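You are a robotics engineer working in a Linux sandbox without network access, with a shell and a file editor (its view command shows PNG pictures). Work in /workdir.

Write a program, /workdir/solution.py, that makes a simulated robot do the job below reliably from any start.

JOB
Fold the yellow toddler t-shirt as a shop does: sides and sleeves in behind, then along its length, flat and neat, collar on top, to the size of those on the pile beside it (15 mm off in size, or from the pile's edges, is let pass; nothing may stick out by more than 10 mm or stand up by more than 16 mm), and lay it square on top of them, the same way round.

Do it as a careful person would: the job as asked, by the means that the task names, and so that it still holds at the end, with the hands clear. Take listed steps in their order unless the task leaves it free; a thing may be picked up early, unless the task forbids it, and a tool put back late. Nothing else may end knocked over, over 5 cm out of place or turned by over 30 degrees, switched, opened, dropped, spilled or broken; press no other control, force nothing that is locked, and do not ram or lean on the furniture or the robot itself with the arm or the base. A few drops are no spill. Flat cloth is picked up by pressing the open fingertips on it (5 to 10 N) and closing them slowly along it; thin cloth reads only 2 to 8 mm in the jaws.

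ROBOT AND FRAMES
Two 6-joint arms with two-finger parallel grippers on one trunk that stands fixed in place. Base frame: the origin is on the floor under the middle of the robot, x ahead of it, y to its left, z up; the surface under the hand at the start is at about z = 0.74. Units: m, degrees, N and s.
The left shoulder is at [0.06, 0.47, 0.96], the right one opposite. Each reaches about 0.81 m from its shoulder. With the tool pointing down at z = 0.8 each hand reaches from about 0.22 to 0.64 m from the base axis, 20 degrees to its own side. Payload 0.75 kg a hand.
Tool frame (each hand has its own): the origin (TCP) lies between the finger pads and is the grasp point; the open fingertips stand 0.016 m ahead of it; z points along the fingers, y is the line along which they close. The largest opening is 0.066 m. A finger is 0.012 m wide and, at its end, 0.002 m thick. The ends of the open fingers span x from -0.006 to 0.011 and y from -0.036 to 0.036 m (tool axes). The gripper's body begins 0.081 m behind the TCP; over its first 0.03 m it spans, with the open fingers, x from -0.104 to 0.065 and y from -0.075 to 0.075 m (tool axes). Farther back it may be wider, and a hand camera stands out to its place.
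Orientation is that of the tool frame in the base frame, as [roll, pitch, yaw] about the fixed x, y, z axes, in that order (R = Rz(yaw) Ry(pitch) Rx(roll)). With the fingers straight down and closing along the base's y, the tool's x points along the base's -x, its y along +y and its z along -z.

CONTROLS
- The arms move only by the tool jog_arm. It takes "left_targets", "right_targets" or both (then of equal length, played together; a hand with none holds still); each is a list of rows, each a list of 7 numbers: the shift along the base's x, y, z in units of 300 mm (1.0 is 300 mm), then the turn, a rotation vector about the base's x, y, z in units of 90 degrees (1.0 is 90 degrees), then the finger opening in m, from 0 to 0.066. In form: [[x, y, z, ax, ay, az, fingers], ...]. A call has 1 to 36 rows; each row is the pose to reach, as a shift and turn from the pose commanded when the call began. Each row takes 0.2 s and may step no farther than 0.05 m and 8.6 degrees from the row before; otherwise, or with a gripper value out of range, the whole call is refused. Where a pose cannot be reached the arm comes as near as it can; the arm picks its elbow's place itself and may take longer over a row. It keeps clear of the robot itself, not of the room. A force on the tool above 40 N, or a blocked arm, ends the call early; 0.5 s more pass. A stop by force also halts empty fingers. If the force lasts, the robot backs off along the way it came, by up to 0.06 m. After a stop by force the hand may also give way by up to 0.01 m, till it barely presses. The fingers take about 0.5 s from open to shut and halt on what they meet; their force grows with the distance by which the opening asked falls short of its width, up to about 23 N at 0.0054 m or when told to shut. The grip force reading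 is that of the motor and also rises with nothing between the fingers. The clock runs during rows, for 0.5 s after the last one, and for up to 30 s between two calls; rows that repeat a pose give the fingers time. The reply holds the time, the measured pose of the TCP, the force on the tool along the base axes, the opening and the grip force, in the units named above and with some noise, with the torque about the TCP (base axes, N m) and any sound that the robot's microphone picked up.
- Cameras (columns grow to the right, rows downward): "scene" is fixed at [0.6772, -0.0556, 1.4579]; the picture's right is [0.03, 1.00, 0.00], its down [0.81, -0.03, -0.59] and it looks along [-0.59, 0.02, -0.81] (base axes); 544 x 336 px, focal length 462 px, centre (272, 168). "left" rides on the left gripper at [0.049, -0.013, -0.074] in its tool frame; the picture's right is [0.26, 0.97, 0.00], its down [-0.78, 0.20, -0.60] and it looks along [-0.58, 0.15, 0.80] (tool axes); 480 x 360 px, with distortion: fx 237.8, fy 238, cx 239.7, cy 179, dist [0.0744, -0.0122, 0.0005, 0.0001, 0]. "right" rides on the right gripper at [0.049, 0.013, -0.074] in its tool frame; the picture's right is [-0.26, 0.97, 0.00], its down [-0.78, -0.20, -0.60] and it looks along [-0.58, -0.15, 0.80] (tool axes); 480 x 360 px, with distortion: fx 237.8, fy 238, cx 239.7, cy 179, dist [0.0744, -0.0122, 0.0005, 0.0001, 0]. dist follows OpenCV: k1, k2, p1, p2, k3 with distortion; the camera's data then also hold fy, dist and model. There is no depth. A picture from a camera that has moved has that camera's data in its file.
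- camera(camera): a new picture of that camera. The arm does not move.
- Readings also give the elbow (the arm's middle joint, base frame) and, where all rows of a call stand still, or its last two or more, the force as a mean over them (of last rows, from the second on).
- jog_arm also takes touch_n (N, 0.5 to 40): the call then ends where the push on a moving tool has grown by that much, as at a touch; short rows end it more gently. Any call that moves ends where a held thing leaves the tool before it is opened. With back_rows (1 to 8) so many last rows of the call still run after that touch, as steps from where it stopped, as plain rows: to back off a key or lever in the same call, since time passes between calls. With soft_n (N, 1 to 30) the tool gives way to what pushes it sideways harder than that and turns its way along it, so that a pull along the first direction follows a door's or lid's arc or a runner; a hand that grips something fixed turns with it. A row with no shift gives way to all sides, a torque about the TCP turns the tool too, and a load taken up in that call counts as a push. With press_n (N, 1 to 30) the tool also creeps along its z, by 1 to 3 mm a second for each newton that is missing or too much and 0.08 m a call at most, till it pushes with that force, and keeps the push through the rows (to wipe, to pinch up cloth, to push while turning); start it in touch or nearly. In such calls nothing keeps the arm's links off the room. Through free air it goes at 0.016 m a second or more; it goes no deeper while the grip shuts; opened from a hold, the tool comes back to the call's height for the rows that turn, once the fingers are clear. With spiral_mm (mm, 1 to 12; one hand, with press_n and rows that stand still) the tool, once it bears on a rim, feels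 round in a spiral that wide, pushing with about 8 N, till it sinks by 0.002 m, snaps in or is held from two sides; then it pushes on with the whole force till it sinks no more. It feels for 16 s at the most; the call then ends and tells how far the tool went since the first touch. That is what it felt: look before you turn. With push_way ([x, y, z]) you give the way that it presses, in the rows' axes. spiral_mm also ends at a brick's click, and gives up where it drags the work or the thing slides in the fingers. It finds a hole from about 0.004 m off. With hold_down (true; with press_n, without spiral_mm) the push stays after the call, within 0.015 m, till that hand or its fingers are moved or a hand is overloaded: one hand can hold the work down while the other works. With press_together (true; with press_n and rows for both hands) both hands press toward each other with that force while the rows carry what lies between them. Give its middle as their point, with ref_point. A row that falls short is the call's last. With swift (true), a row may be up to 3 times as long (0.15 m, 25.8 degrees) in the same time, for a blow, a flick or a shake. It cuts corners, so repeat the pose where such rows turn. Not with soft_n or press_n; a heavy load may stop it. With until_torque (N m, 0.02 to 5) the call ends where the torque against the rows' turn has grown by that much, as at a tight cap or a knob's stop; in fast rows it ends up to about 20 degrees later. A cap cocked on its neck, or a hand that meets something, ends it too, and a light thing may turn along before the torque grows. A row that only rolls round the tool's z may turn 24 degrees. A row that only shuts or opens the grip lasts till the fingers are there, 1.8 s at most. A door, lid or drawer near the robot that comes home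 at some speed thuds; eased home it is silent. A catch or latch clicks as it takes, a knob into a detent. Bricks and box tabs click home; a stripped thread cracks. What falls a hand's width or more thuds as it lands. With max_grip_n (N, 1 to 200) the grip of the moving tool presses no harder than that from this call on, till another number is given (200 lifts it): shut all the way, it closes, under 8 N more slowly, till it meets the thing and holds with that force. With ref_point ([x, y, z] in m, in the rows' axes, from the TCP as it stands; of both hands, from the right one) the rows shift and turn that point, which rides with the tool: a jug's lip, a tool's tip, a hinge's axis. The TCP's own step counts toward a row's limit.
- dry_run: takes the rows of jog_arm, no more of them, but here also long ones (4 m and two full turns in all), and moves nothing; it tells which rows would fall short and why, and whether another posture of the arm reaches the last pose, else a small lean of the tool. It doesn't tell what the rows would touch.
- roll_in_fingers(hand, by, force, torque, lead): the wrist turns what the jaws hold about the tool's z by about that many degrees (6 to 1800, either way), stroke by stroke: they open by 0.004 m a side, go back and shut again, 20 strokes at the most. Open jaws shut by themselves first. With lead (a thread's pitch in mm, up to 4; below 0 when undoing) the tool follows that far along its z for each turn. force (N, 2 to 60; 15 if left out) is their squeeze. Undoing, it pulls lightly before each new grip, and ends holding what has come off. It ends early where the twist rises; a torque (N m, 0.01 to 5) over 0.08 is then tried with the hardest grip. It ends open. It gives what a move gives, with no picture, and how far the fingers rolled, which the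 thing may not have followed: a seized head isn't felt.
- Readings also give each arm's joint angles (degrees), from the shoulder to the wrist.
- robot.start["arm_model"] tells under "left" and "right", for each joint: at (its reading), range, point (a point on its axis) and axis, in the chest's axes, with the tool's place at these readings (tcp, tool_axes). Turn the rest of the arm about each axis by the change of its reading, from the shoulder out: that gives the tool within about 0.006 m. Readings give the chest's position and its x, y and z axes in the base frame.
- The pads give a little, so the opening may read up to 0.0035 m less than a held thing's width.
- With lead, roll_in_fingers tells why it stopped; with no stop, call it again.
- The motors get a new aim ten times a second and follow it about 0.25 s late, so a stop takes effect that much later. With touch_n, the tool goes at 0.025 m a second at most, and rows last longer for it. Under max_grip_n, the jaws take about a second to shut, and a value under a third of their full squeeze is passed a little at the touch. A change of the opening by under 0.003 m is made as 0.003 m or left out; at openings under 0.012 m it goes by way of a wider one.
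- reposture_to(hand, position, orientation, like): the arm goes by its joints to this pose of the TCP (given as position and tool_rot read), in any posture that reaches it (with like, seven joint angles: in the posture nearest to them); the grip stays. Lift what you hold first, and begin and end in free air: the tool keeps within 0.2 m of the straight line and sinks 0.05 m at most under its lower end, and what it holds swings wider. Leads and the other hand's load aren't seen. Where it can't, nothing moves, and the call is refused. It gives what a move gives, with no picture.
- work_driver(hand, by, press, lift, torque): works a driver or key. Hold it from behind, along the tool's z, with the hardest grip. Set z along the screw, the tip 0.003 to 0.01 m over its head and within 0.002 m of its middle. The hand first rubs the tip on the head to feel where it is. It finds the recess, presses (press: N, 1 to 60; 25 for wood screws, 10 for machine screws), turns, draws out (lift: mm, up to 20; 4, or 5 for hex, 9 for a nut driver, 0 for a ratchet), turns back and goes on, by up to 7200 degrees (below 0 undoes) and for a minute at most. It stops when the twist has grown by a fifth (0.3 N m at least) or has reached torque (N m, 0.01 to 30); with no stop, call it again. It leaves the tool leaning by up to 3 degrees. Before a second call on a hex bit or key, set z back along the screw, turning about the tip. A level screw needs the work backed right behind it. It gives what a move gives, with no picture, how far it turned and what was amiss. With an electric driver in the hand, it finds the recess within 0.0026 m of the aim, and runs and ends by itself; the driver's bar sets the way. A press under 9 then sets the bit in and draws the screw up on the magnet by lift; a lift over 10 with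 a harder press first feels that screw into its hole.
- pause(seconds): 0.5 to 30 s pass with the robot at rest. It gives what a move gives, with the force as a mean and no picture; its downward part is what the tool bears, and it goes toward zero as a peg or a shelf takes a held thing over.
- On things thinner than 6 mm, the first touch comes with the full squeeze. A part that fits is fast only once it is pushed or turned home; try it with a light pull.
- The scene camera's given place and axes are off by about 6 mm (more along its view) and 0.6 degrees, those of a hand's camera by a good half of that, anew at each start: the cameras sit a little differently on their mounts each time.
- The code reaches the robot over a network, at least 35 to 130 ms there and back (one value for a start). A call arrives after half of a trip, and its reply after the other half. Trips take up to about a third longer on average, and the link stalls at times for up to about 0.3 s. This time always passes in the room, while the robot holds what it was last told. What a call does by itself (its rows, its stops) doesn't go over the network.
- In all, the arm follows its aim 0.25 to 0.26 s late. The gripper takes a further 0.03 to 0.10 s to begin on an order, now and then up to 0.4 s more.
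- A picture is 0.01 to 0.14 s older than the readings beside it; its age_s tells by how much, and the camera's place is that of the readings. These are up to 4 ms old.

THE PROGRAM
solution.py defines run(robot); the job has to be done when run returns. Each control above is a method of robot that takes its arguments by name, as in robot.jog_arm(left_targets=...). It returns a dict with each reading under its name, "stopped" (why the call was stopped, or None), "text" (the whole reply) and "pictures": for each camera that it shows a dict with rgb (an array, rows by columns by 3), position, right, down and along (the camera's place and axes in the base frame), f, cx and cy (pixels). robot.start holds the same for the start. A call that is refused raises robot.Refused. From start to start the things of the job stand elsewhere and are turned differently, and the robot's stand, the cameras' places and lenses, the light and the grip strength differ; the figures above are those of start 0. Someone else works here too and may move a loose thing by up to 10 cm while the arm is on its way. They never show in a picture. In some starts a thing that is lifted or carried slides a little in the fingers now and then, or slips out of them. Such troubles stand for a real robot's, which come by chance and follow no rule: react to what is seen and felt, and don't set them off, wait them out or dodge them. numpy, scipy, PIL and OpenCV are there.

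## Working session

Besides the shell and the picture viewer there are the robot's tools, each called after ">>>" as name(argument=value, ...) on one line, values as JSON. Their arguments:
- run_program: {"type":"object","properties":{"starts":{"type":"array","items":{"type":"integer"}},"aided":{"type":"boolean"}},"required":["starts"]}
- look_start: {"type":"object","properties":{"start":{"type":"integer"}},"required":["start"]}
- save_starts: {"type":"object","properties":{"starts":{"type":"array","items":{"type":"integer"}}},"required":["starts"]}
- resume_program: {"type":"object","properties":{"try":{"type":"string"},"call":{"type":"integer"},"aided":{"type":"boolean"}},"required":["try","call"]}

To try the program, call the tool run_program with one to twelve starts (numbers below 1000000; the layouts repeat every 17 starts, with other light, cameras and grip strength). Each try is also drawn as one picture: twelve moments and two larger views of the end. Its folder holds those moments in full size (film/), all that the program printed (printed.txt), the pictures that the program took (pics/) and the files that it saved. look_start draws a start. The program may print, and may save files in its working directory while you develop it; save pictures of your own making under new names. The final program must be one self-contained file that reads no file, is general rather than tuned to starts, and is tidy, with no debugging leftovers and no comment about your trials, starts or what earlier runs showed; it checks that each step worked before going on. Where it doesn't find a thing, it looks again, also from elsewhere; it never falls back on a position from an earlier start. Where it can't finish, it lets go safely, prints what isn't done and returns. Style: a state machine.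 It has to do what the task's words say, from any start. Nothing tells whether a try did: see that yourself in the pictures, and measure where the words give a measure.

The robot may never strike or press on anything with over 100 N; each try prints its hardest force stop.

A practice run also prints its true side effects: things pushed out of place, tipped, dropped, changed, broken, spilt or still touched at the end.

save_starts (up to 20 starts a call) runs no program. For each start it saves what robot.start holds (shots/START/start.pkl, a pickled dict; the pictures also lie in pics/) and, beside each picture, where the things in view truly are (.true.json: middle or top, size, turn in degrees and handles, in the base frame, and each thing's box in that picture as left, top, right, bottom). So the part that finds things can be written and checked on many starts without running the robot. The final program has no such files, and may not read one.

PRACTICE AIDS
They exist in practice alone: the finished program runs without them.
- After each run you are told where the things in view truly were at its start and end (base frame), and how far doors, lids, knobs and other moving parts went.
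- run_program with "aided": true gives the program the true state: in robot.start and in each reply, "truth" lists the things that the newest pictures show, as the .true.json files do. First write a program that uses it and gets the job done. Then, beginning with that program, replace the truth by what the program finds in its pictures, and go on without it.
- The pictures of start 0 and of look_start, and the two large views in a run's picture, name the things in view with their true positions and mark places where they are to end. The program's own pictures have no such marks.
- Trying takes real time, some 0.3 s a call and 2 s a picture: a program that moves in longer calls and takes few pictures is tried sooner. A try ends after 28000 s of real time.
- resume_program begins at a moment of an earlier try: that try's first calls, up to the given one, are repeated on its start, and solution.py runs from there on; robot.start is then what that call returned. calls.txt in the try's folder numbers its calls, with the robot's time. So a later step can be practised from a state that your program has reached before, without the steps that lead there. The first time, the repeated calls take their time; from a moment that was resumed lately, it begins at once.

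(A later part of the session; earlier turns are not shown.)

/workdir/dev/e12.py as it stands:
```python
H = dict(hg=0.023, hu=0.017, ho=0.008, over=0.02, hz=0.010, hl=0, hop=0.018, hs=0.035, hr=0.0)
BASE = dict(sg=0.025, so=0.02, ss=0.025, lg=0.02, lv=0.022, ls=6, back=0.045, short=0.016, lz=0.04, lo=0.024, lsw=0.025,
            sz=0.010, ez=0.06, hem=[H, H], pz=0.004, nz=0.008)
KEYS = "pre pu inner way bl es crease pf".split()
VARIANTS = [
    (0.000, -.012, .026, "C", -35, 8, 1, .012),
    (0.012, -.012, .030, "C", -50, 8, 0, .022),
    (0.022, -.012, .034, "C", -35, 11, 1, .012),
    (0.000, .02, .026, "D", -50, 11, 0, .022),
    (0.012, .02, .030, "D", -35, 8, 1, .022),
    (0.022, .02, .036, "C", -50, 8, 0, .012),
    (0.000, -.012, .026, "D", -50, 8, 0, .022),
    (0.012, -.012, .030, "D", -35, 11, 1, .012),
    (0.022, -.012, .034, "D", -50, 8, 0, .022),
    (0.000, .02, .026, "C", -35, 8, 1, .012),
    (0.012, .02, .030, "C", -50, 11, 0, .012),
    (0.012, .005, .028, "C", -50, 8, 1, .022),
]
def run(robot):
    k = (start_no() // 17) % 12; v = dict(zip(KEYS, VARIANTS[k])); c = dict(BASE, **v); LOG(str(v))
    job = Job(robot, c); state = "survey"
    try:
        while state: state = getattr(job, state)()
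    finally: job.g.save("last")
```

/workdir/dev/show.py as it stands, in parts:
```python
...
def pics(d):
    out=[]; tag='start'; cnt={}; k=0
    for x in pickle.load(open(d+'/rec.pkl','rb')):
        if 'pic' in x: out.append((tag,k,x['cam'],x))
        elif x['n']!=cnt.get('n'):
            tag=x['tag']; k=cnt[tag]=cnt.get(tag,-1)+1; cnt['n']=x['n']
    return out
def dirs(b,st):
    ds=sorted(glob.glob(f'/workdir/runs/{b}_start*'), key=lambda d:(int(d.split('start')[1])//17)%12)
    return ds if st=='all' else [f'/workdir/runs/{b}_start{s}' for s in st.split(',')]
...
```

View /tmp/a.png

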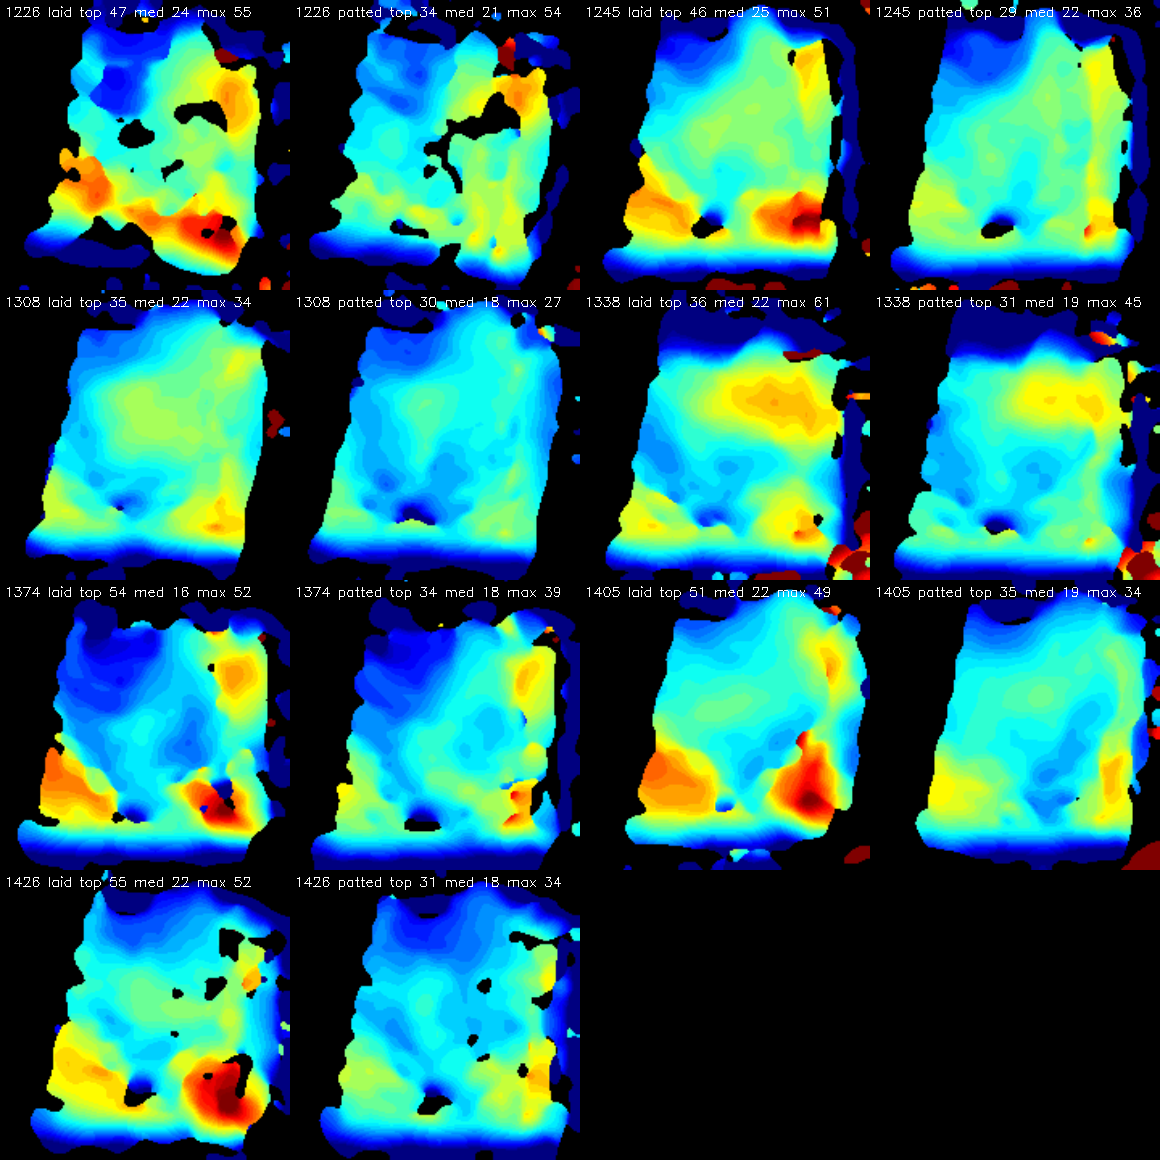

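```bash
cd /workdir/dev; for s in 1405 1385 1245; do grep -v TRUTH ../runs/016_start$s/log.txt | grep -m1 -A32 "hem hover" | cut -c1-175 | grep -v "^    r tip" | head -18; done; grep -h "turns" ../runs/016*/log.txt ../runs/015*/log.txt | tr -d '\n'; grep -h "PINCH hem\|PINCH sleeve\|PINCH length" ../runs/016*/log.txt | sed 's/    PINCH //' | tr -d "\n{}'"
```

```text
[21 hem hover] t=19.8 
    l tip=[0.2961, 0.1286, 0.7781] err=[1.2, -0.7, -3.2] rerr=[0.1, 0.1, -0.3] F=[0.3, -1.5, 1.2] o=0.0387 g=0.0 q=[54, 27, 108, 4, 44, 49]
    NEAR hem left [7, -17] 3.5 160/162 span [ 50. 110.]
[23 hem press] t=21.9 
    l tip=[0.3015, 0.1159, 0.7434] err=[-0.8, 3.2, 0.0] rerr=[0.1, 0.1, 0.1] F=[0.4, 0.3, 1.6] o=0.0387 g=0.1 q=[54, 33, 104, 4, 41, 50]
[24 hem shut] t=24.9 
    l tip=[0.3069, 0.0942, 0.7435] err=[3.9, 1.0, 1.5] rerr=[-0.4, -0.3, 0.5] F=[-1.4, 5.7, 10.8] o=0.0022 g=12.7 q=[55, 36, 100, 4, 43, 52]
    PINCH hem {'left': (0.0022, 12.7)}
[25 arc] t=27.9 
    l tip=[0.3019, 0.0266, 0.7579] err=[-0.2, 3.2, -0.1] rerr=[-0.2, -0.2, 0.5] F=[-2.5, 4.1, 1.1] o=0.0022 g=12.7 q=[61, 44, 78, 0, 59, 60]
[26 back] t=28.8 
    l tip=[0.3012, 0.0418, 0.7501] err=[-0.0, -1.6, 0.1] rerr=[-0.0, -0.1, -0.1] F=[1.1, -3.9, -0.7] o=0.0022 g=12.4 q=[60, 43, 83, 0, 56, 58]
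[27 open] t=29.8 
    l tip=[0.3008, 0.0436, 0.7498] err=[-0.5, 0.2, -0.2] rerr=[0.2, -0.0, -0.1] F=[0.4, -3.3, 0.6] o=0.0183 g=0.1 q=[60, 43, 83, 0, 56, 58]
[28 off] t=31.6 
    l tip=[0.3049, 0.0085, 0.8089] err=[2.2, 0.0, -1.1] rerr=[0.3, 0.2, -0.1] F=[0.4, 0.5, -2.0] o=0.0183 g=0.0 q=[62, 43, 70, 0, 69, 60]
[29 sleeve hover] t=34.2 
    l tip=[0.5396, 0.2249, 0.7818] err=[-1.7, -0.7, 0.5] rerr=[0.0, -0.1, -0.1] F=[0.4, 0.4, 1.3] o=0.0384 g=0.0 q=[25, 47, 68, 4, 65, 22]
[29 hem hover] t=32.2 
    l tip=[0.3035, 0.1548, 0.7808] err=[-0.8, -6.1, -0.6] rerr=[0.1, 0.2, -0.2] F=[1.0, -0.7, 1.0] o=0.0386 g=0.0 q=[50, 24, 112, 7, 40, 47]
    NEAR hem left [4, 2] -0.1 141/141 span [67. 74.]
[31 hem press] t=34.2 
    l tip=[0.308, 0.1649, 0.7422] err=[-0.8, 2.3, -1.1] rerr=[-0.0, 0.2, -0.1] F=[-0.3, -0.3, 2.4] o=0.0386 g=0.1 q=[49, 29, 113, 8, 34, 45]
[32 hem shut] t=37.3 
    l tip=[0.314, 0.1453, 0.7421] err=[5.6, 2.1, 0.1] rerr=[-0.2, -0.5, 0.2] F=[-1.7, 5.7, 12.5] o=0.0035 g=3.9 q=[50, 31, 109, 7, 35, 48]
    PINCH hem {'left': (0.0035, 3.9)}
[33 arc] t=40.3 
    l tip=[0.3064, 0.0591, 0.7584] err=[1.2, 4.3, 0.4] rerr=[-0.1, -0.3, 0.4] F=[-0.9, 2.0, 0.5] o=0.0021 g=33.2 q=[59, 40, 87, 3, 52, 59]
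[34 back] t=41.3 
    l tip=[0.304, 0.0737, 0.7485] err=[-1.6, -1.1, -1.5] rerr=[0.2, -0.0, -0.2] F=[2.1, -3.7, -0.8] o=0.0021 g=33.1 q=[58, 39, 91, 3, 49, 58]
[35 open] t=42.7 
    l tip=[0.3037, 0.0749, 0.7473] err=[-1.8, 0.1, -2.7] rerr=[-0.1, 0.1, -0.5] F=[2.2, -2.7, -0.9] o=0.0182 g=0.1 q=[58, 39, 91, 3, 49, 57]
[36 off] t=44.6 
    l tip=[0.3054, 0.0399, 0.8037] err=[0.5, 0.1, -6.3] rerr=[0.5, -0.0, -0.1] F=[0.2, 1.5, -1.5] o=0.0182 g=0.1 q=[60, 38, 80, 3, 61, 60]
[37 sleeve hover] t=47.4 
    l tip=[0.5532, 0.2481, 0.7783] err=[-2.9, 5.8, -3.0] rerr=[0.1, 0.1, 0.1] F=[-0.2, -0.3, 1.4] o=0.0382 g=0.1 q=[22, 48, 67, 7, 63, 21]
[21 hem hover] t=20.2 
    l tip=[0.2998, 0.153, 0.7807] err=[-2.3, -0.4, -0.6] rerr=[-0.3, 0.2, 0.5] F=[-0.3, -0.6, 0.6] o=0.0386 g=0.0 q=[51, 24, 112, 7, 39, 48]
    NEAR hem left [1, 1] 0.1 142/142 span [43. 99.]
[23 hem press] t=22.1 
    l tip=[0.3037, 0.156, 0.7425] err=[0.3, 1.9, -0.8] rerr=[0.3, 0.1, -0.3] F=[-0.9, 0.1, 4.6] o=0.0386 g=0.2 q=[51, 30, 112, 7, 34, 46]
[24 hem shut] t=25.1 
    l tip=[0.3099, 0.1355, 0.7428] err=[6.8, 0.9, 0.8] rerr=[-0.1, -0.4, 0.2] F=[-1.7, 4.3, 10.7] o=0.0029 g=4.5 q=[52, 32, 108, 6, 36, 49]
    PINCH hem {'left': (0.0029, 4.5)}
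[25 arc] t=28.1 
    l tip=[0.3057, 0.0481, 0.7566] err=[2.5, 0.9, -1.4] rerr=[0.0, -0.1, -0.4] F=[-1.9, 3.4, 0.9] o=0.0026 g=4.7 q=[60, 41, 84, 2, 53, 59]
[26 back] t=29.1 
    l tip=[0.3057, 0.0663, 0.7489] err=[2.2, -0.9, -1.1] rerr=[0.1, -0.1, 0.1] F=[2.0, -3.5, -0.4] o=0.0029 g=4.6 q=[59, 40, 89, 2, 49, 58]
[27 open] t=30.7 
    l tip=[0.3056, 0.068, 0.7489] err=[2.0, 0.8, -1.1] rerr=[0.4, -0.1, -0.1] F=[0.8, -1.4, -1.9] o=0.0183 g=0.1 q=[59, 40, 89, 2, 49, 58]
[28 off] t=32.5 
    l tip=[0.3034, 0.0319, 0.8075] err=[0.4, -0.3, -2.5] rerr=[0.5, -0.1, -0.0] F=[0.9, 1.0, -2.2] o=0.0183 g=0.0 q=[61, 39, 78, 2, 62, 61]
[29 sleeve hover] t=35.4 
    l tip=[0.5554, 0.2376, 0.7802] err=[1.9, 2.0, -1.1] rerr=[0.2, -0.2, 0.4] F=[-1.7, 0.2, 0.5] o=0.0383 g=0.0 q=[24, 49, 65, 6, 63, 22]
    turns [115.  78.  69.  62.]    turns [145.  98.  77.  74.]    turns [121.  78.  64.  69.]    turns [132.  86.  73.  66.]    turns [134.  85.  70.  60.]    turns [137.  79.  72.  80.]    turns [162. 101.  87.  82.]    turns [124.  76.  63.  71.]    turns [116.  72.  60.  72.]    turns [131.  86.  78.  83.]    turns [91. 55. 47. 68.]    turns [123.  73.  77.  63.]    turns [101.  64.  53.  69.]    turns [126.  79.  70.  64.]    turns [107.  81.  66.  63.]    turns [132.  83.  70.  83.]    turns [149.  97.  84.  92.]    turns [123.  92.  80.  86.]    turns [121.  70.  77.  67.]    turns [131.  77.  71.  76.]    turns [69. 39. 31. 52.]    turns [131.  84.  72.  76.]    turns [118.  82.  63.  65.]    turns [154. 103.  85.  84.]hem left: (0.0022, 29.0)sleeve left: (0.0027, 12.7)hem right: (0.0026, 7.4)sleeve right: (0.0027, 8.4)length left: (0.0035, 29.0), right: (0.0034, 29.0)hem left: (0.0029, 4.5)sleeve left: (0.0026, 7.7)hem right: (0.0029, 5.3)sleeve right: (0.0023, 31.4)length left: (0.0038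, 12.2), right: (0.0038, 30.7)hem left: (0.0031, 13.7)sleeve left: (0.0024, 23.6)hem right: (0.003, 12.6)sleeve right: (0.0028, 8.0)length left: (0.0034, 32.9), right: (0.0052, 6.6)hem left: (0.0023, 27.0)sleeve left: (0.0029, 7.5)hem right: (0.0032, 5.7)sleeve right: (0.0029, 10.0)length left: (0.003, 26.6), right: (0.0038, 17.2)hem left: (0.0025, 10.2)sleeve left: (0.0031, 5.2)hem right: (0.0023, 15.3)sleeve right: (0.0027, 14.6)length left: (0.0031, 28.9), right: (0.004, 10.9)hem left: (0.0022, 32.8)sleeve left: (0.0024, 33.3)hem right: (0.0024, 14.7)sleeve right: (0.0024, 32.8)length left: (0.0034, 24.9), right: (0.0044, 8.2)hem left: (0.0026, 5.5)sleeve left: (0.003, 3.1)hem right: (0.003, 6.0)sleeve right: (0.0026, 20.6)length left: (0.0036, 15.7), right: (0.0041, 13.6)hem left: (0.0029, 12.3)sleeve left: (0.0026, 9.2)hem right: (0.0022, 25.3)sleeve right: (0.0026, 10.5)length left: (0.0038, 19.1), right: (0.0038, 6.9)hem left: (0.004, 0.1)sleeve left: (0.0028, 8.3)hem right: (0.0026, 8.8)sleeve right: (0.0028, 11.7)length left: (0.002, 18.0), right: (0.0035, 33.5)hem left: (0.0035, 3.9)sleeve left: (0.003, 7.6)hem right: (0.0035, 13.0)sleeve right: (0.0023, 33.3)length left: (0.0037, 32.8), right: (0.0032, 32.9)hem left: (0.0022, 12.7)sleeve left: (0.0022, 21.9)hem right: (0.0022, 33.5)sleeve right: (0.0022, 33.2)length left: (0.0053, 6.6), right: (0.0034, 32.4)hem left: (0.0029, 26.9)sleeve left: (0.0029, 7.9)hem right: (0.0029, 19.5)sleeve right: (0.0026, 27.3)length left: (0.0038, 19.4), right: (0.0035, 16.9)
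```

```bash
cd /workdir/dev; python3 ortho.py 016 1405,1385,1245,1226,1308,1315 6 0.24 0.72 -0.1 0.18 0.746 750 half:l+half:r; cp /tmp/a.png /tmp/b.png; python3 show.py 016 1405 3 300 "hem hover:l" "sleeve hover:l" half:r; python3 -c "
import cv2,numpy as np
a,b=cv2.imread('/tmp/a.png'),cv2.imread('/tmp/b.png'); w=max(a.shape[1],b.shape[1]); cv2.imwrite('/tmp/a.png',np.vstack([np.pad(x,((0,0),(0,w-x.shape[1]),(0,0))) for x in (b,a)]))"
```

```text
(no output)
```

View /tmp/a.png

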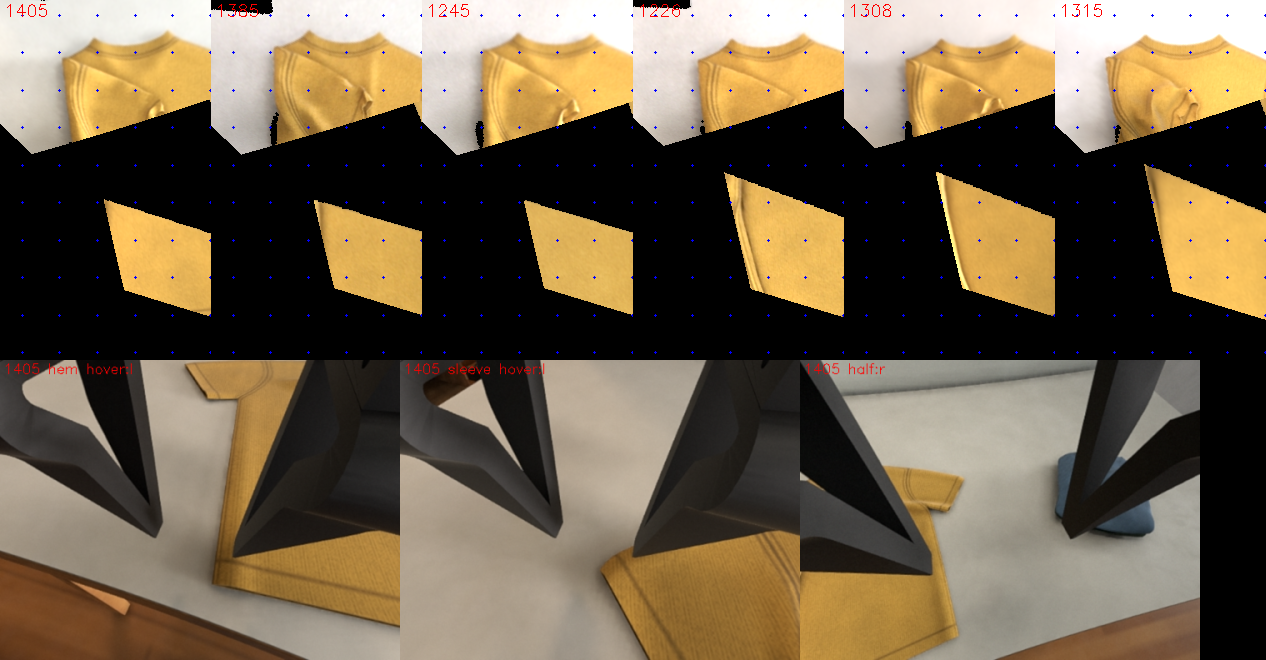

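```bash
cd /workdir/dev; cat > t17.py <<'E'
import sys; b,st=sys.argv[1:3]; sys.argv=['x']
from ortho import *
for d in dirs(b,st):
    last=None
    for tag,k,cam,x in pics(d):
        t=x['truth']; t=t['things'] if isinstance(t,dict) else t; y=next((q for q in t if 'yellow' in q['name']),None)
        if y and y['own_corners']!=last: last=y['own_corners']; print(d[-4:],tag,k,cam,y['own_corners'],y['neck'],y['top_z'])
        if tag=='strip': break
E
python3 t17.py 016 1405; grep -h "FIT flat\|NEAR hem\|NEAR sleeve" ../runs/016_start1405/log.txt;  grep -h "NEAR hem left" ../runs/01[56]*/log.txt | cut -d' ' -f8-10 | tr '\n' ';'; echo;  grep -h "NEAR hem right" ../runs/01[56]*/log.txt | cut -d' ' -f8-10 | tr '\n' ';'; echo; grep -h "NEAR sleeve left" ../runs/01[56]*/log.txt | cut -d' ' -f8-10 | tr '\n' ';'; echo;  grep -h "NEAR sleeve right" ../runs/01[56]*/log.txt | cut -d' ' -f8-10 | tr '\n' ';'
```

```text
1405 view 0 left [[0.288, -0.227, 0.742], [0.274, 0.074, 0.743], [0.577, 0.167, 0.743], [0.597, -0.293, 0.743]] [0.666, -0.06, 0.742] 0.748
1405 view 4 left [[0.315, -0.184, 0.742], [0.28, 0.114, 0.742], [0.578, 0.227, 0.743], [0.588, -0.23, 0.743]] [0.665, 0.0, 0.742] 0.764
1405 sleeve hover 0 left [[0.3, -0.182, 0.742], [0.282, 0.037, 0.756], [0.542, 0.216, 0.741], [0.594, -0.228, 0.741]] [0.661, 0.006, 0.742] 0.767
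1405 half 0 left [[0.3, -0.182, 0.742], [0.282, 0.048, 0.752], [0.579, -0.029, 0.756], [0.597, -0.227, 0.741]] [0.66, 0.006, 0.742] 0.775
1405 sleeve hover 1 right [[0.284, -0.07, 0.751], [0.28, 0.042, 0.75], [0.577, -0.03, 0.757], [0.563, -0.221, 0.742]] [0.656, 0.002, 0.742] 0.772
1405 strip 0 left [[0.285, -0.065, 0.752], [0.28, 0.042, 0.749], [0.577, -0.033, 0.752], [0.57, 0.02, 0.767]] [0.654, -0.002, 0.742] 0.772
    FIT flat neck err [4, -2] at [ 0.283 -0.077  0.74 ] 2.1
    FIT flat neck err [6, -3] at [ 0.284 -0.018  0.74 ] 2.3
    NEAR hem left [7, -17] 3.5 160/162 span [ 50. 110.]
    NEAR sleeve left [-6, -14] 6.1 48/52 span [16. 32.]
    NEAR hem right [11, 1] -0.2 187/227 span [ 62. 125.]
    NEAR sleeve right [-12, 12] -7.9 58/60 span [19. 39.]
[2, -1] -0.2;[3, 0] 0.1;[2, 2] -0.0;[2, -1] -0.2;[30, 17] -1.3;[3, -1] -0.3;[1, 1] 0.2;[3, 0] 0.3;[10, -1] -1.3;[3, -3] 1.2;[1, 1] 0.1;[3, -2] -0.0;[3, 0] -0.3;[2, -3] 0.3;[1, 1] 0.1;[2, -2] 0.1;[4, -1] 0.8;[2, -4] 0.2;[7, -1] -0.6;[4, 1] -0.3;[3, 0] -0.3;[1, 17] -1.1;[4, 2] -0.1;[7, -17] 3.5;[4, 0] 0.5;
[4, 3] -0.9;[4, 1] -0.6;[4, 3] -0.7;[7, 1] -1.2;[3, 0] -1.1;[2, 2] -1.2;[8, 3] -0.4;[5, 0] -1.0;[10, 2] -0.1;[5, 0] 0.0;[2, 1] -1.0;[5, 3] -1.5;[5, 2] -1.1;[1, 0] -0.5;[4, 1] -0.7;[3, 3] -0.5;[8, 0] -0.7;[4, 0] -1.0;[2, 2] -0.9;[7, 0] -0.1;[4, 3] -2.4;[-1, 1] -1.1;[11, 1] -0.2;[5, 1] -0.2;
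[-2, -11] 6.2;[13, -4] 3.5;[6, -9] 6.3;[7, -9] 7.6;[-5, -14] 8.4;[-5, -10] 7.8;[3, -13] 6.1;[0, -12] 7.1;[6, -13] 7.1;[25, -1] 0.6;[-6, -22] 11.2;[2, -11] 7.2;[-7, -18] 8.4;[-10, -23] 13.2;[-9, -23] 10.6;[-7, -22] 11.1;[-7, -21] 7.8;[-11, -25] 10.8;[-11, -15] 9.9;[-8, -21] 10.7;[8, -14] 1.8;[-10, -18] 10.1;[-6, -14] 6.1;[-12, -24] 13.5;
[-2, 14] -10.0;[4, 11] -7.1;[21, -1] -1.5;[-3, 15] -8.3;[-7, 2] -7.2;[2, 0] -5.7;[5, 19] -5.3;[-8, 6] -8.6;[-12, 13] -8.8;[-9, 16] -9.0;[23, -3] -0.7;[7, 8] -7.0;[-11, 13] -10.6;[-5, 15] -9.2;[-8, 16] -9.8;[-11, 9] -9.4;[-13, 7] -8.9;[-15, 13] -9.3;[-4, 13] -8.1;[-6, 15] -9.0;[-8, 12] -7.1;[-13, 5] -8.8;[-12, 12] -7.9;[-7, 23] -12.9;
```

```bash
cd /workdir/dev && wc -l lib2.py see3.py exp6.py e12.py mock.py && cat lib2.py
```

```text
  190 lib2.py
  347 see3.py
  277 exp6.py
   24 e12.py
   51 mock.py
  889 total
import copy, math, time, pickle, os
from collections import namedtuple
import numpy as np, cv2
from scipy.spatial.transform import Rotation as Rot

HANDS = ("left", "right")
UP = np.array([0.0, 0.0, 1.0])
TIP = 0.016
WRIST = 0.200 + TIP
REACH = 0.590
TABLE = 0.74
Pose = namedtuple("Pose", "tip rot grip push", defaults=(0.0,))

def rotv(v): return cv2.Rodrigues(np.asarray(v, float))[0]
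def logm(R): return Rot.from_matrix(R).as_rotvec()
def unit(v): v = np.asarray(v, float); return v / np.linalg.norm(v)
def rz(d): return rotv([0, 0, math.radians(d)])
def ry(d): return rotv([0, math.radians(d), 0])
def rx(d): return rotv([math.radians(d), 0, 0])
def attitude(yaw, lean=0.0, side=0.0):
    return rz(yaw) @ rx(side) @ ry(-lean) @ np.diag([-1.0, 1.0, -1.0])

class Arm:
    JOINTS = [0, 1, 3, 4, 5, 6]
    SAG = np.radians([0, 0.14, 0.14, 0.6, 0.6, 0])
    FRICTION = np.radians([0.24, 0.63, 0.46, 0.12, 0.06, 0.31])
    GIVE = 1 / np.array([200, 250, 200, 65, 65, 16])
    def __init__(s, name, start):
        s.name = name; s.side = 1 if name == "left" else -1
        m = start["arm_model"][name]; chest = np.array(start["chest position"]); idx = s.JOINTS
        s.q0 = np.radians(np.array(m["at"])[idx]); s.limits = np.radians(np.array(m["range"])[idx])
        s.points = np.array(m["point"])[idx] + chest
        s.axes = np.array([unit(a) for a in np.array(m["axis"])[idx]])
        s.tcp0 = np.array(m["tcp"]) + chest
        s.rot0 = Rot.from_matrix(np.array(m["tool_axes"]).T).as_matrix()
        s.shoulder = s.points[1]; s.reach = REACH
        s.offsets = np.zeros(6); s.mount = np.zeros(6); s.stick = np.zeros(6); s.bias = np.zeros(6)
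        s.take(start); s.resync()
        p = start["pictures"][name]
        s.camera = (s.read_R.T @ (p["position"] - s.read_p), s.read_R.T @ Rot.from_matrix(np.array([p["right"], p["down"], p["along"]]).T).as_matrix())
    def fk(s, q):
        R, t, P, A = np.eye(3), np.zeros(3), [], []
        for point, axis, angle in zip(s.points, s.axes, q - s.q0):
            P.append(R @ point + t); A.append(R @ axis)
            turn = rotv(axis * angle)
            t = t + R @ (point - turn @ point); R = R @ turn
        P, A, p, R = np.array(P), np.array(A), R @ s.tcp0 + t, R @ s.rot0
        J = np.vstack([np.cross(A, p - P).T, A.T])
        G = np.zeros(6)
        for c, w, n in (((P[1] + P[2]) / 2, 7.8, 2), ((P[2] + P[4]) / 2, 8.8, 4), (P[4] + 0.09 * R[:, 2], 7.8, 6)):
            G[:n] += w * ((c - P[:n])[:, 0] * A[:n, 1] - (c - P[:n])[:, 1] * A[:n, 0])
        return p, R, J, G
    def ik(s, p, R, q):
        w = np.array([1, 1, 1, 0.2, 0.2, 0.2])
        for _ in range(40):
            pp, RR, J, _ = s.fk(q)
            e = w * np.r_[p - pp, cv2.Rodrigues(R @ RR.T)[0].ravel()]
            if np.linalg.norm(e) < 1e-4: break
            J = J * w[:, None]
            dq = J.T @ np.linalg.solve(J @ J.T + 2e-5 * np.eye(6), e)
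            q = np.clip(q + dq * min(1, 0.3 / np.abs(dq).max()), s.limits[:, 0], s.limits[:, 1])
        return q, np.linalg.norm(e)
    def take(s, r):
        s.q = np.radians(np.array(r[s.name + "_joint angles"])[s.JOINTS])
        s.read_p = np.array(r[s.name + "_position"], float)
        s.read_R = Rot.from_euler("xyz", r[s.name + "_tool_rot"], degrees=True).as_matrix()
        s.opening = r[s.name + "_opening"]; s.force = np.array(r[s.name + "_ft_force"])
    def where(s):
        p0, R0 = s.fk(s.q)[:2]; p1, R1 = s.fk(s.q + s.offsets)[:2]
        R = R1 @ R0.T @ s.read_R
        return s.read_p + p1 - p0 + TIP * R[:, 2], R
    def resync(s):
        s.stick = np.zeros(6); s.bias = np.zeros(6); s.q_goal = s.q.copy()
        s.goal = Pose(*s.where(), min(s.opening, 0.066))
        s.sent = s.command(s.goal)
    def command(s, pose):
        q, miss = s.ik(pose.tip - TIP * pose.rot[:, 2], pose.rot, s.q_goal + s.offsets)
        s.miss = miss
        if miss > 0.002: LOG(f"   IK miss {s.name} {miss:.4f} {np.degrees(q).round(0)}")
        J, G = s.fk(q)[2:]
        q = q - s.offsets
        s.stick = np.clip(s.stick + 2 * (q - s.q_goal), -s.FRICTION, s.FRICTION)
        s.q_goal = q
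        p, R = s.fk(q - s.SAG * G + s.stick - s.GIVE * J[2] * pose.push)[:2]
        s.goal = pose
        return p + s.bias[:3], rotv(s.bias[3:]) @ R
    def error(s):
        tip, R = s.where()
        return np.r_[s.goal.tip - tip, logm(s.goal.rot @ R.T)]
    def within_reach(s, tip, R, axis=None):
        """Lean R outward (about axis, if given) till the wrist is in reach."""
        out = np.cross(tip - s.shoulder, UP)
        axis = unit(out) if axis is None else axis * np.sign(axis @ out)
        for lean in np.radians(np.arange(0, 60, 0.5)):
            Q = rotv(axis * lean) @ R
            if np.linalg.norm(tip - WRIST * Q[:, 2] - s.shoulder) <= s.reach: break
        return Q

def blend(a, b, t):
    return Pose(a.tip + (b.tip - a.tip) * t, rotv(logm(b.rot @ a.rot.T) * t) @ a.rot, a.grip + (b.grip - a.grip) * t, a.push + (b.push - a.push) * t)

_log = []
def LOG(x):
    with open("log.txt", "a") as f: f.write(x + "\n")

class Rig:
    def __init__(s, robot):
        s.robot = robot; s.seen = s.last = robot.start; s.n = 0; s.rec = []
        s.arms = {h: Arm(h, robot.start) for h in HANDS}
    def take(s, r):
        s.last = r; s.n += 1
        for a in s.arms.values(): a.take(r)
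    def play(s, paths, tag="", learn=0.0, **kw):
        n = len(next(iter(paths.values()))); size = math.ceil(n / math.ceil(n / 36))
        for k in range(0, n, size):
            args = {}
            for h, path in paths.items():
                arm = s.arms[h]; p0, R0 = arm.sent; rows = []
                for pose in path[k:k + size]:
                    p, R = arm.command(pose)
                    dp, dw = p - arm.sent[0], logm(R @ arm.sent[1].T)
                    f = min(1, 0.049 / (np.linalg.norm(dp) + 1e-9), 0.148 / (np.linalg.norm(dw) + 1e-9))
                    p, R = arm.sent = arm.sent[0] + f * dp, rotv(f * dw) @ arm.sent[1]
                    rows.append([*((p - p0) / 0.3).tolist(), *(logm(R @ R0.T) / (math.pi / 2)).tolist(), float(np.clip(pose.grip, 0, 0.066))])
                args[h + "_targets"] = rows
            s.take(s.robot.jog_arm(**args, **kw))
            L = s.last
            LOG(f"[{s.n} {tag}] t={L['clock']} " + " | ".join(l[:200] for l in L["text"].split("\n") if "row" in l or "sound" in l or "heard" in l))
            for h in paths:
                a = s.arms[h]; e = a.error()
                LOG(f"    {h[0]} tip={np.round(a.where()[0],4).tolist()} err={np.round(-1000*e[:3],1).tolist()} rerr={np.round(-np.degrees(e[3:]),1).tolist()} F={L[h+'_ft_force']} o={a.opening} g={L[h+'_finger_force']} q={np.degrees(a.q).round().astype(int).tolist()}")
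                s.rec.append(dict(n=s.n, tag=tag, h=h, q=a.q, q_goal=a.q_goal, sent=a.sent, bias=a.bias.copy(), read={k: v for k, v in L.items() if k != "pictures"}, goal=tuple(a.goal)))
            if L["stopped"] or "out of reach" in L["text"]:
                for h in paths:
                    g = s.arms[h].goal.grip; s.arms[h].resync(); s.arms[h].goal = s.arms[h].goal._replace(grip=g)
                return False
        for h in paths:
            a = s.arms[h]; e = a.error()
            a.bias += learn * np.r_[e[:3] - np.cross(e[3:], TIP * a.goal.rot[:, 2]), e[3:]]
        return True
    def can_reach(s, h, poses):
        arm = copy.copy(s.arms[h]); p0, R0 = arm.sent; rows = []
        for pose in poses:
            p, R = arm.command(pose)
            if arm.miss > 0.002 or arm.q_goal[4] < math.radians(12): return False
            rows.append([*((p - p0) / 0.3).tolist(), *(logm(R @ R0.T) / (math.pi / 2)).tolist(), float(np.clip(pose.grip, 0, 0.066))])
        text = s.robot.dry_run(**{h + "_targets": rows})["text"]; s.n += 1; LOG("    DRY " + text[:200])
        return "every row is in reach" in text
    def leg(s, starts, goals, step=0.035, turn=7.0, n=1):
        for h, b in goals.items():
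            a = starts[h]
            n = max(n, math.ceil(np.linalg.norm(b.tip - a.tip) / step), math.ceil(np.degrees(np.linalg.norm(logm(b.rot @ a.rot.T))) / turn))
        paths = {h: [blend(starts[h], b, (k + 1) / n) for k in range(n)] for h, b in goals.items()}
        return {h: [p._replace(rot=s.arms[h].within_reach(p.tip, p.rot)) for p in path] for h, path in paths.items()}
    def go(s, *stages, step=0.035, turn=7.0, n=1, hold=0, **kw):
        now = {h: s.arms[h].goal for h in stages[0]}; paths = {h: [] for h in now}
        for goals in stages:
            for h, path in s.leg(now, goals, step, turn, n).items(): paths[h] += path
            now = goals
        return s.play({h: p + p[-1:] * hold for h, p in paths.items()}, **kw)
    def now(s, h, d=(0, 0, 0), **kw):
        g = s.arms[h].goal
        return g._replace(tip=g.tip + d, **kw)
    def pic(s, cam):
        r = s.robot.camera(camera=cam); s.n += 1; s.seen = r
        s.rec.append(dict(pic=r["pictures"][cam], n=s.n, cam=cam, q=s.arms[cam].q if cam in s.arms else None, keys=list(r), truth=r.get("truth")))
        return r["pictures"][cam]
    def truth(s):
        t = s.seen["truth"]; t = t["things"] if isinstance(t, dict) else t
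        t = [x for x in t if "yellow" in x["name"]]
        if t: LOG(f"    TRUTH {t[0]['own_corners']} neck {t[0]['neck']} top {t[0]['top_z']} c {t[0]['centre']} box {t[0]['corners']}"); return t[0]
    def save(s, name):
        pickle.dump(s.rec, open("rec.pkl", "wb"))
        pickle.dump(({h: dict(a.__dict__, goal=tuple(a.goal)) for h, a in s.arms.items()}, s.n), open(f"state_{name}.pkl", "wb"))
        LOG(f"== saved {name} at call {s.n}")
    def load(s, path):
        d, s.n = pickle.load(open(path, "rb"))
        for h, a in s.arms.items(): a.__dict__.update(d[h]); a.goal = Pose(*a.goal)

class Frame:
    def __init__(s, o, yaw): s.o = np.array([o[0], o[1], TABLE]); s.yaw = yaw; s.R = rz(yaw)
    def at(s, u, v, z=0.0): return s.o + s.R @ np.array([u, v, z])
def true_frame(T):
    c = np.array(T["own_corners"])[:, :2]; o = (c[0] + c[1]) / 2; v = (c[1] - c[0]) + (c[2] - c[3])
    u = unit((c[2] + c[3]) / 2 - o) + unit(np.array(T["neck"][:2]) - o) + 2 * unit([v[1], -v[0]]); u = unit(u)
    return Frame(o - 0.0028 * u, math.degrees(math.atan2(u[1], u[0])))
def start_no():
    import re
    m = re.search(r"start(\d+)", os.getcwd()); return int(m.group(1)) if m else -1
```

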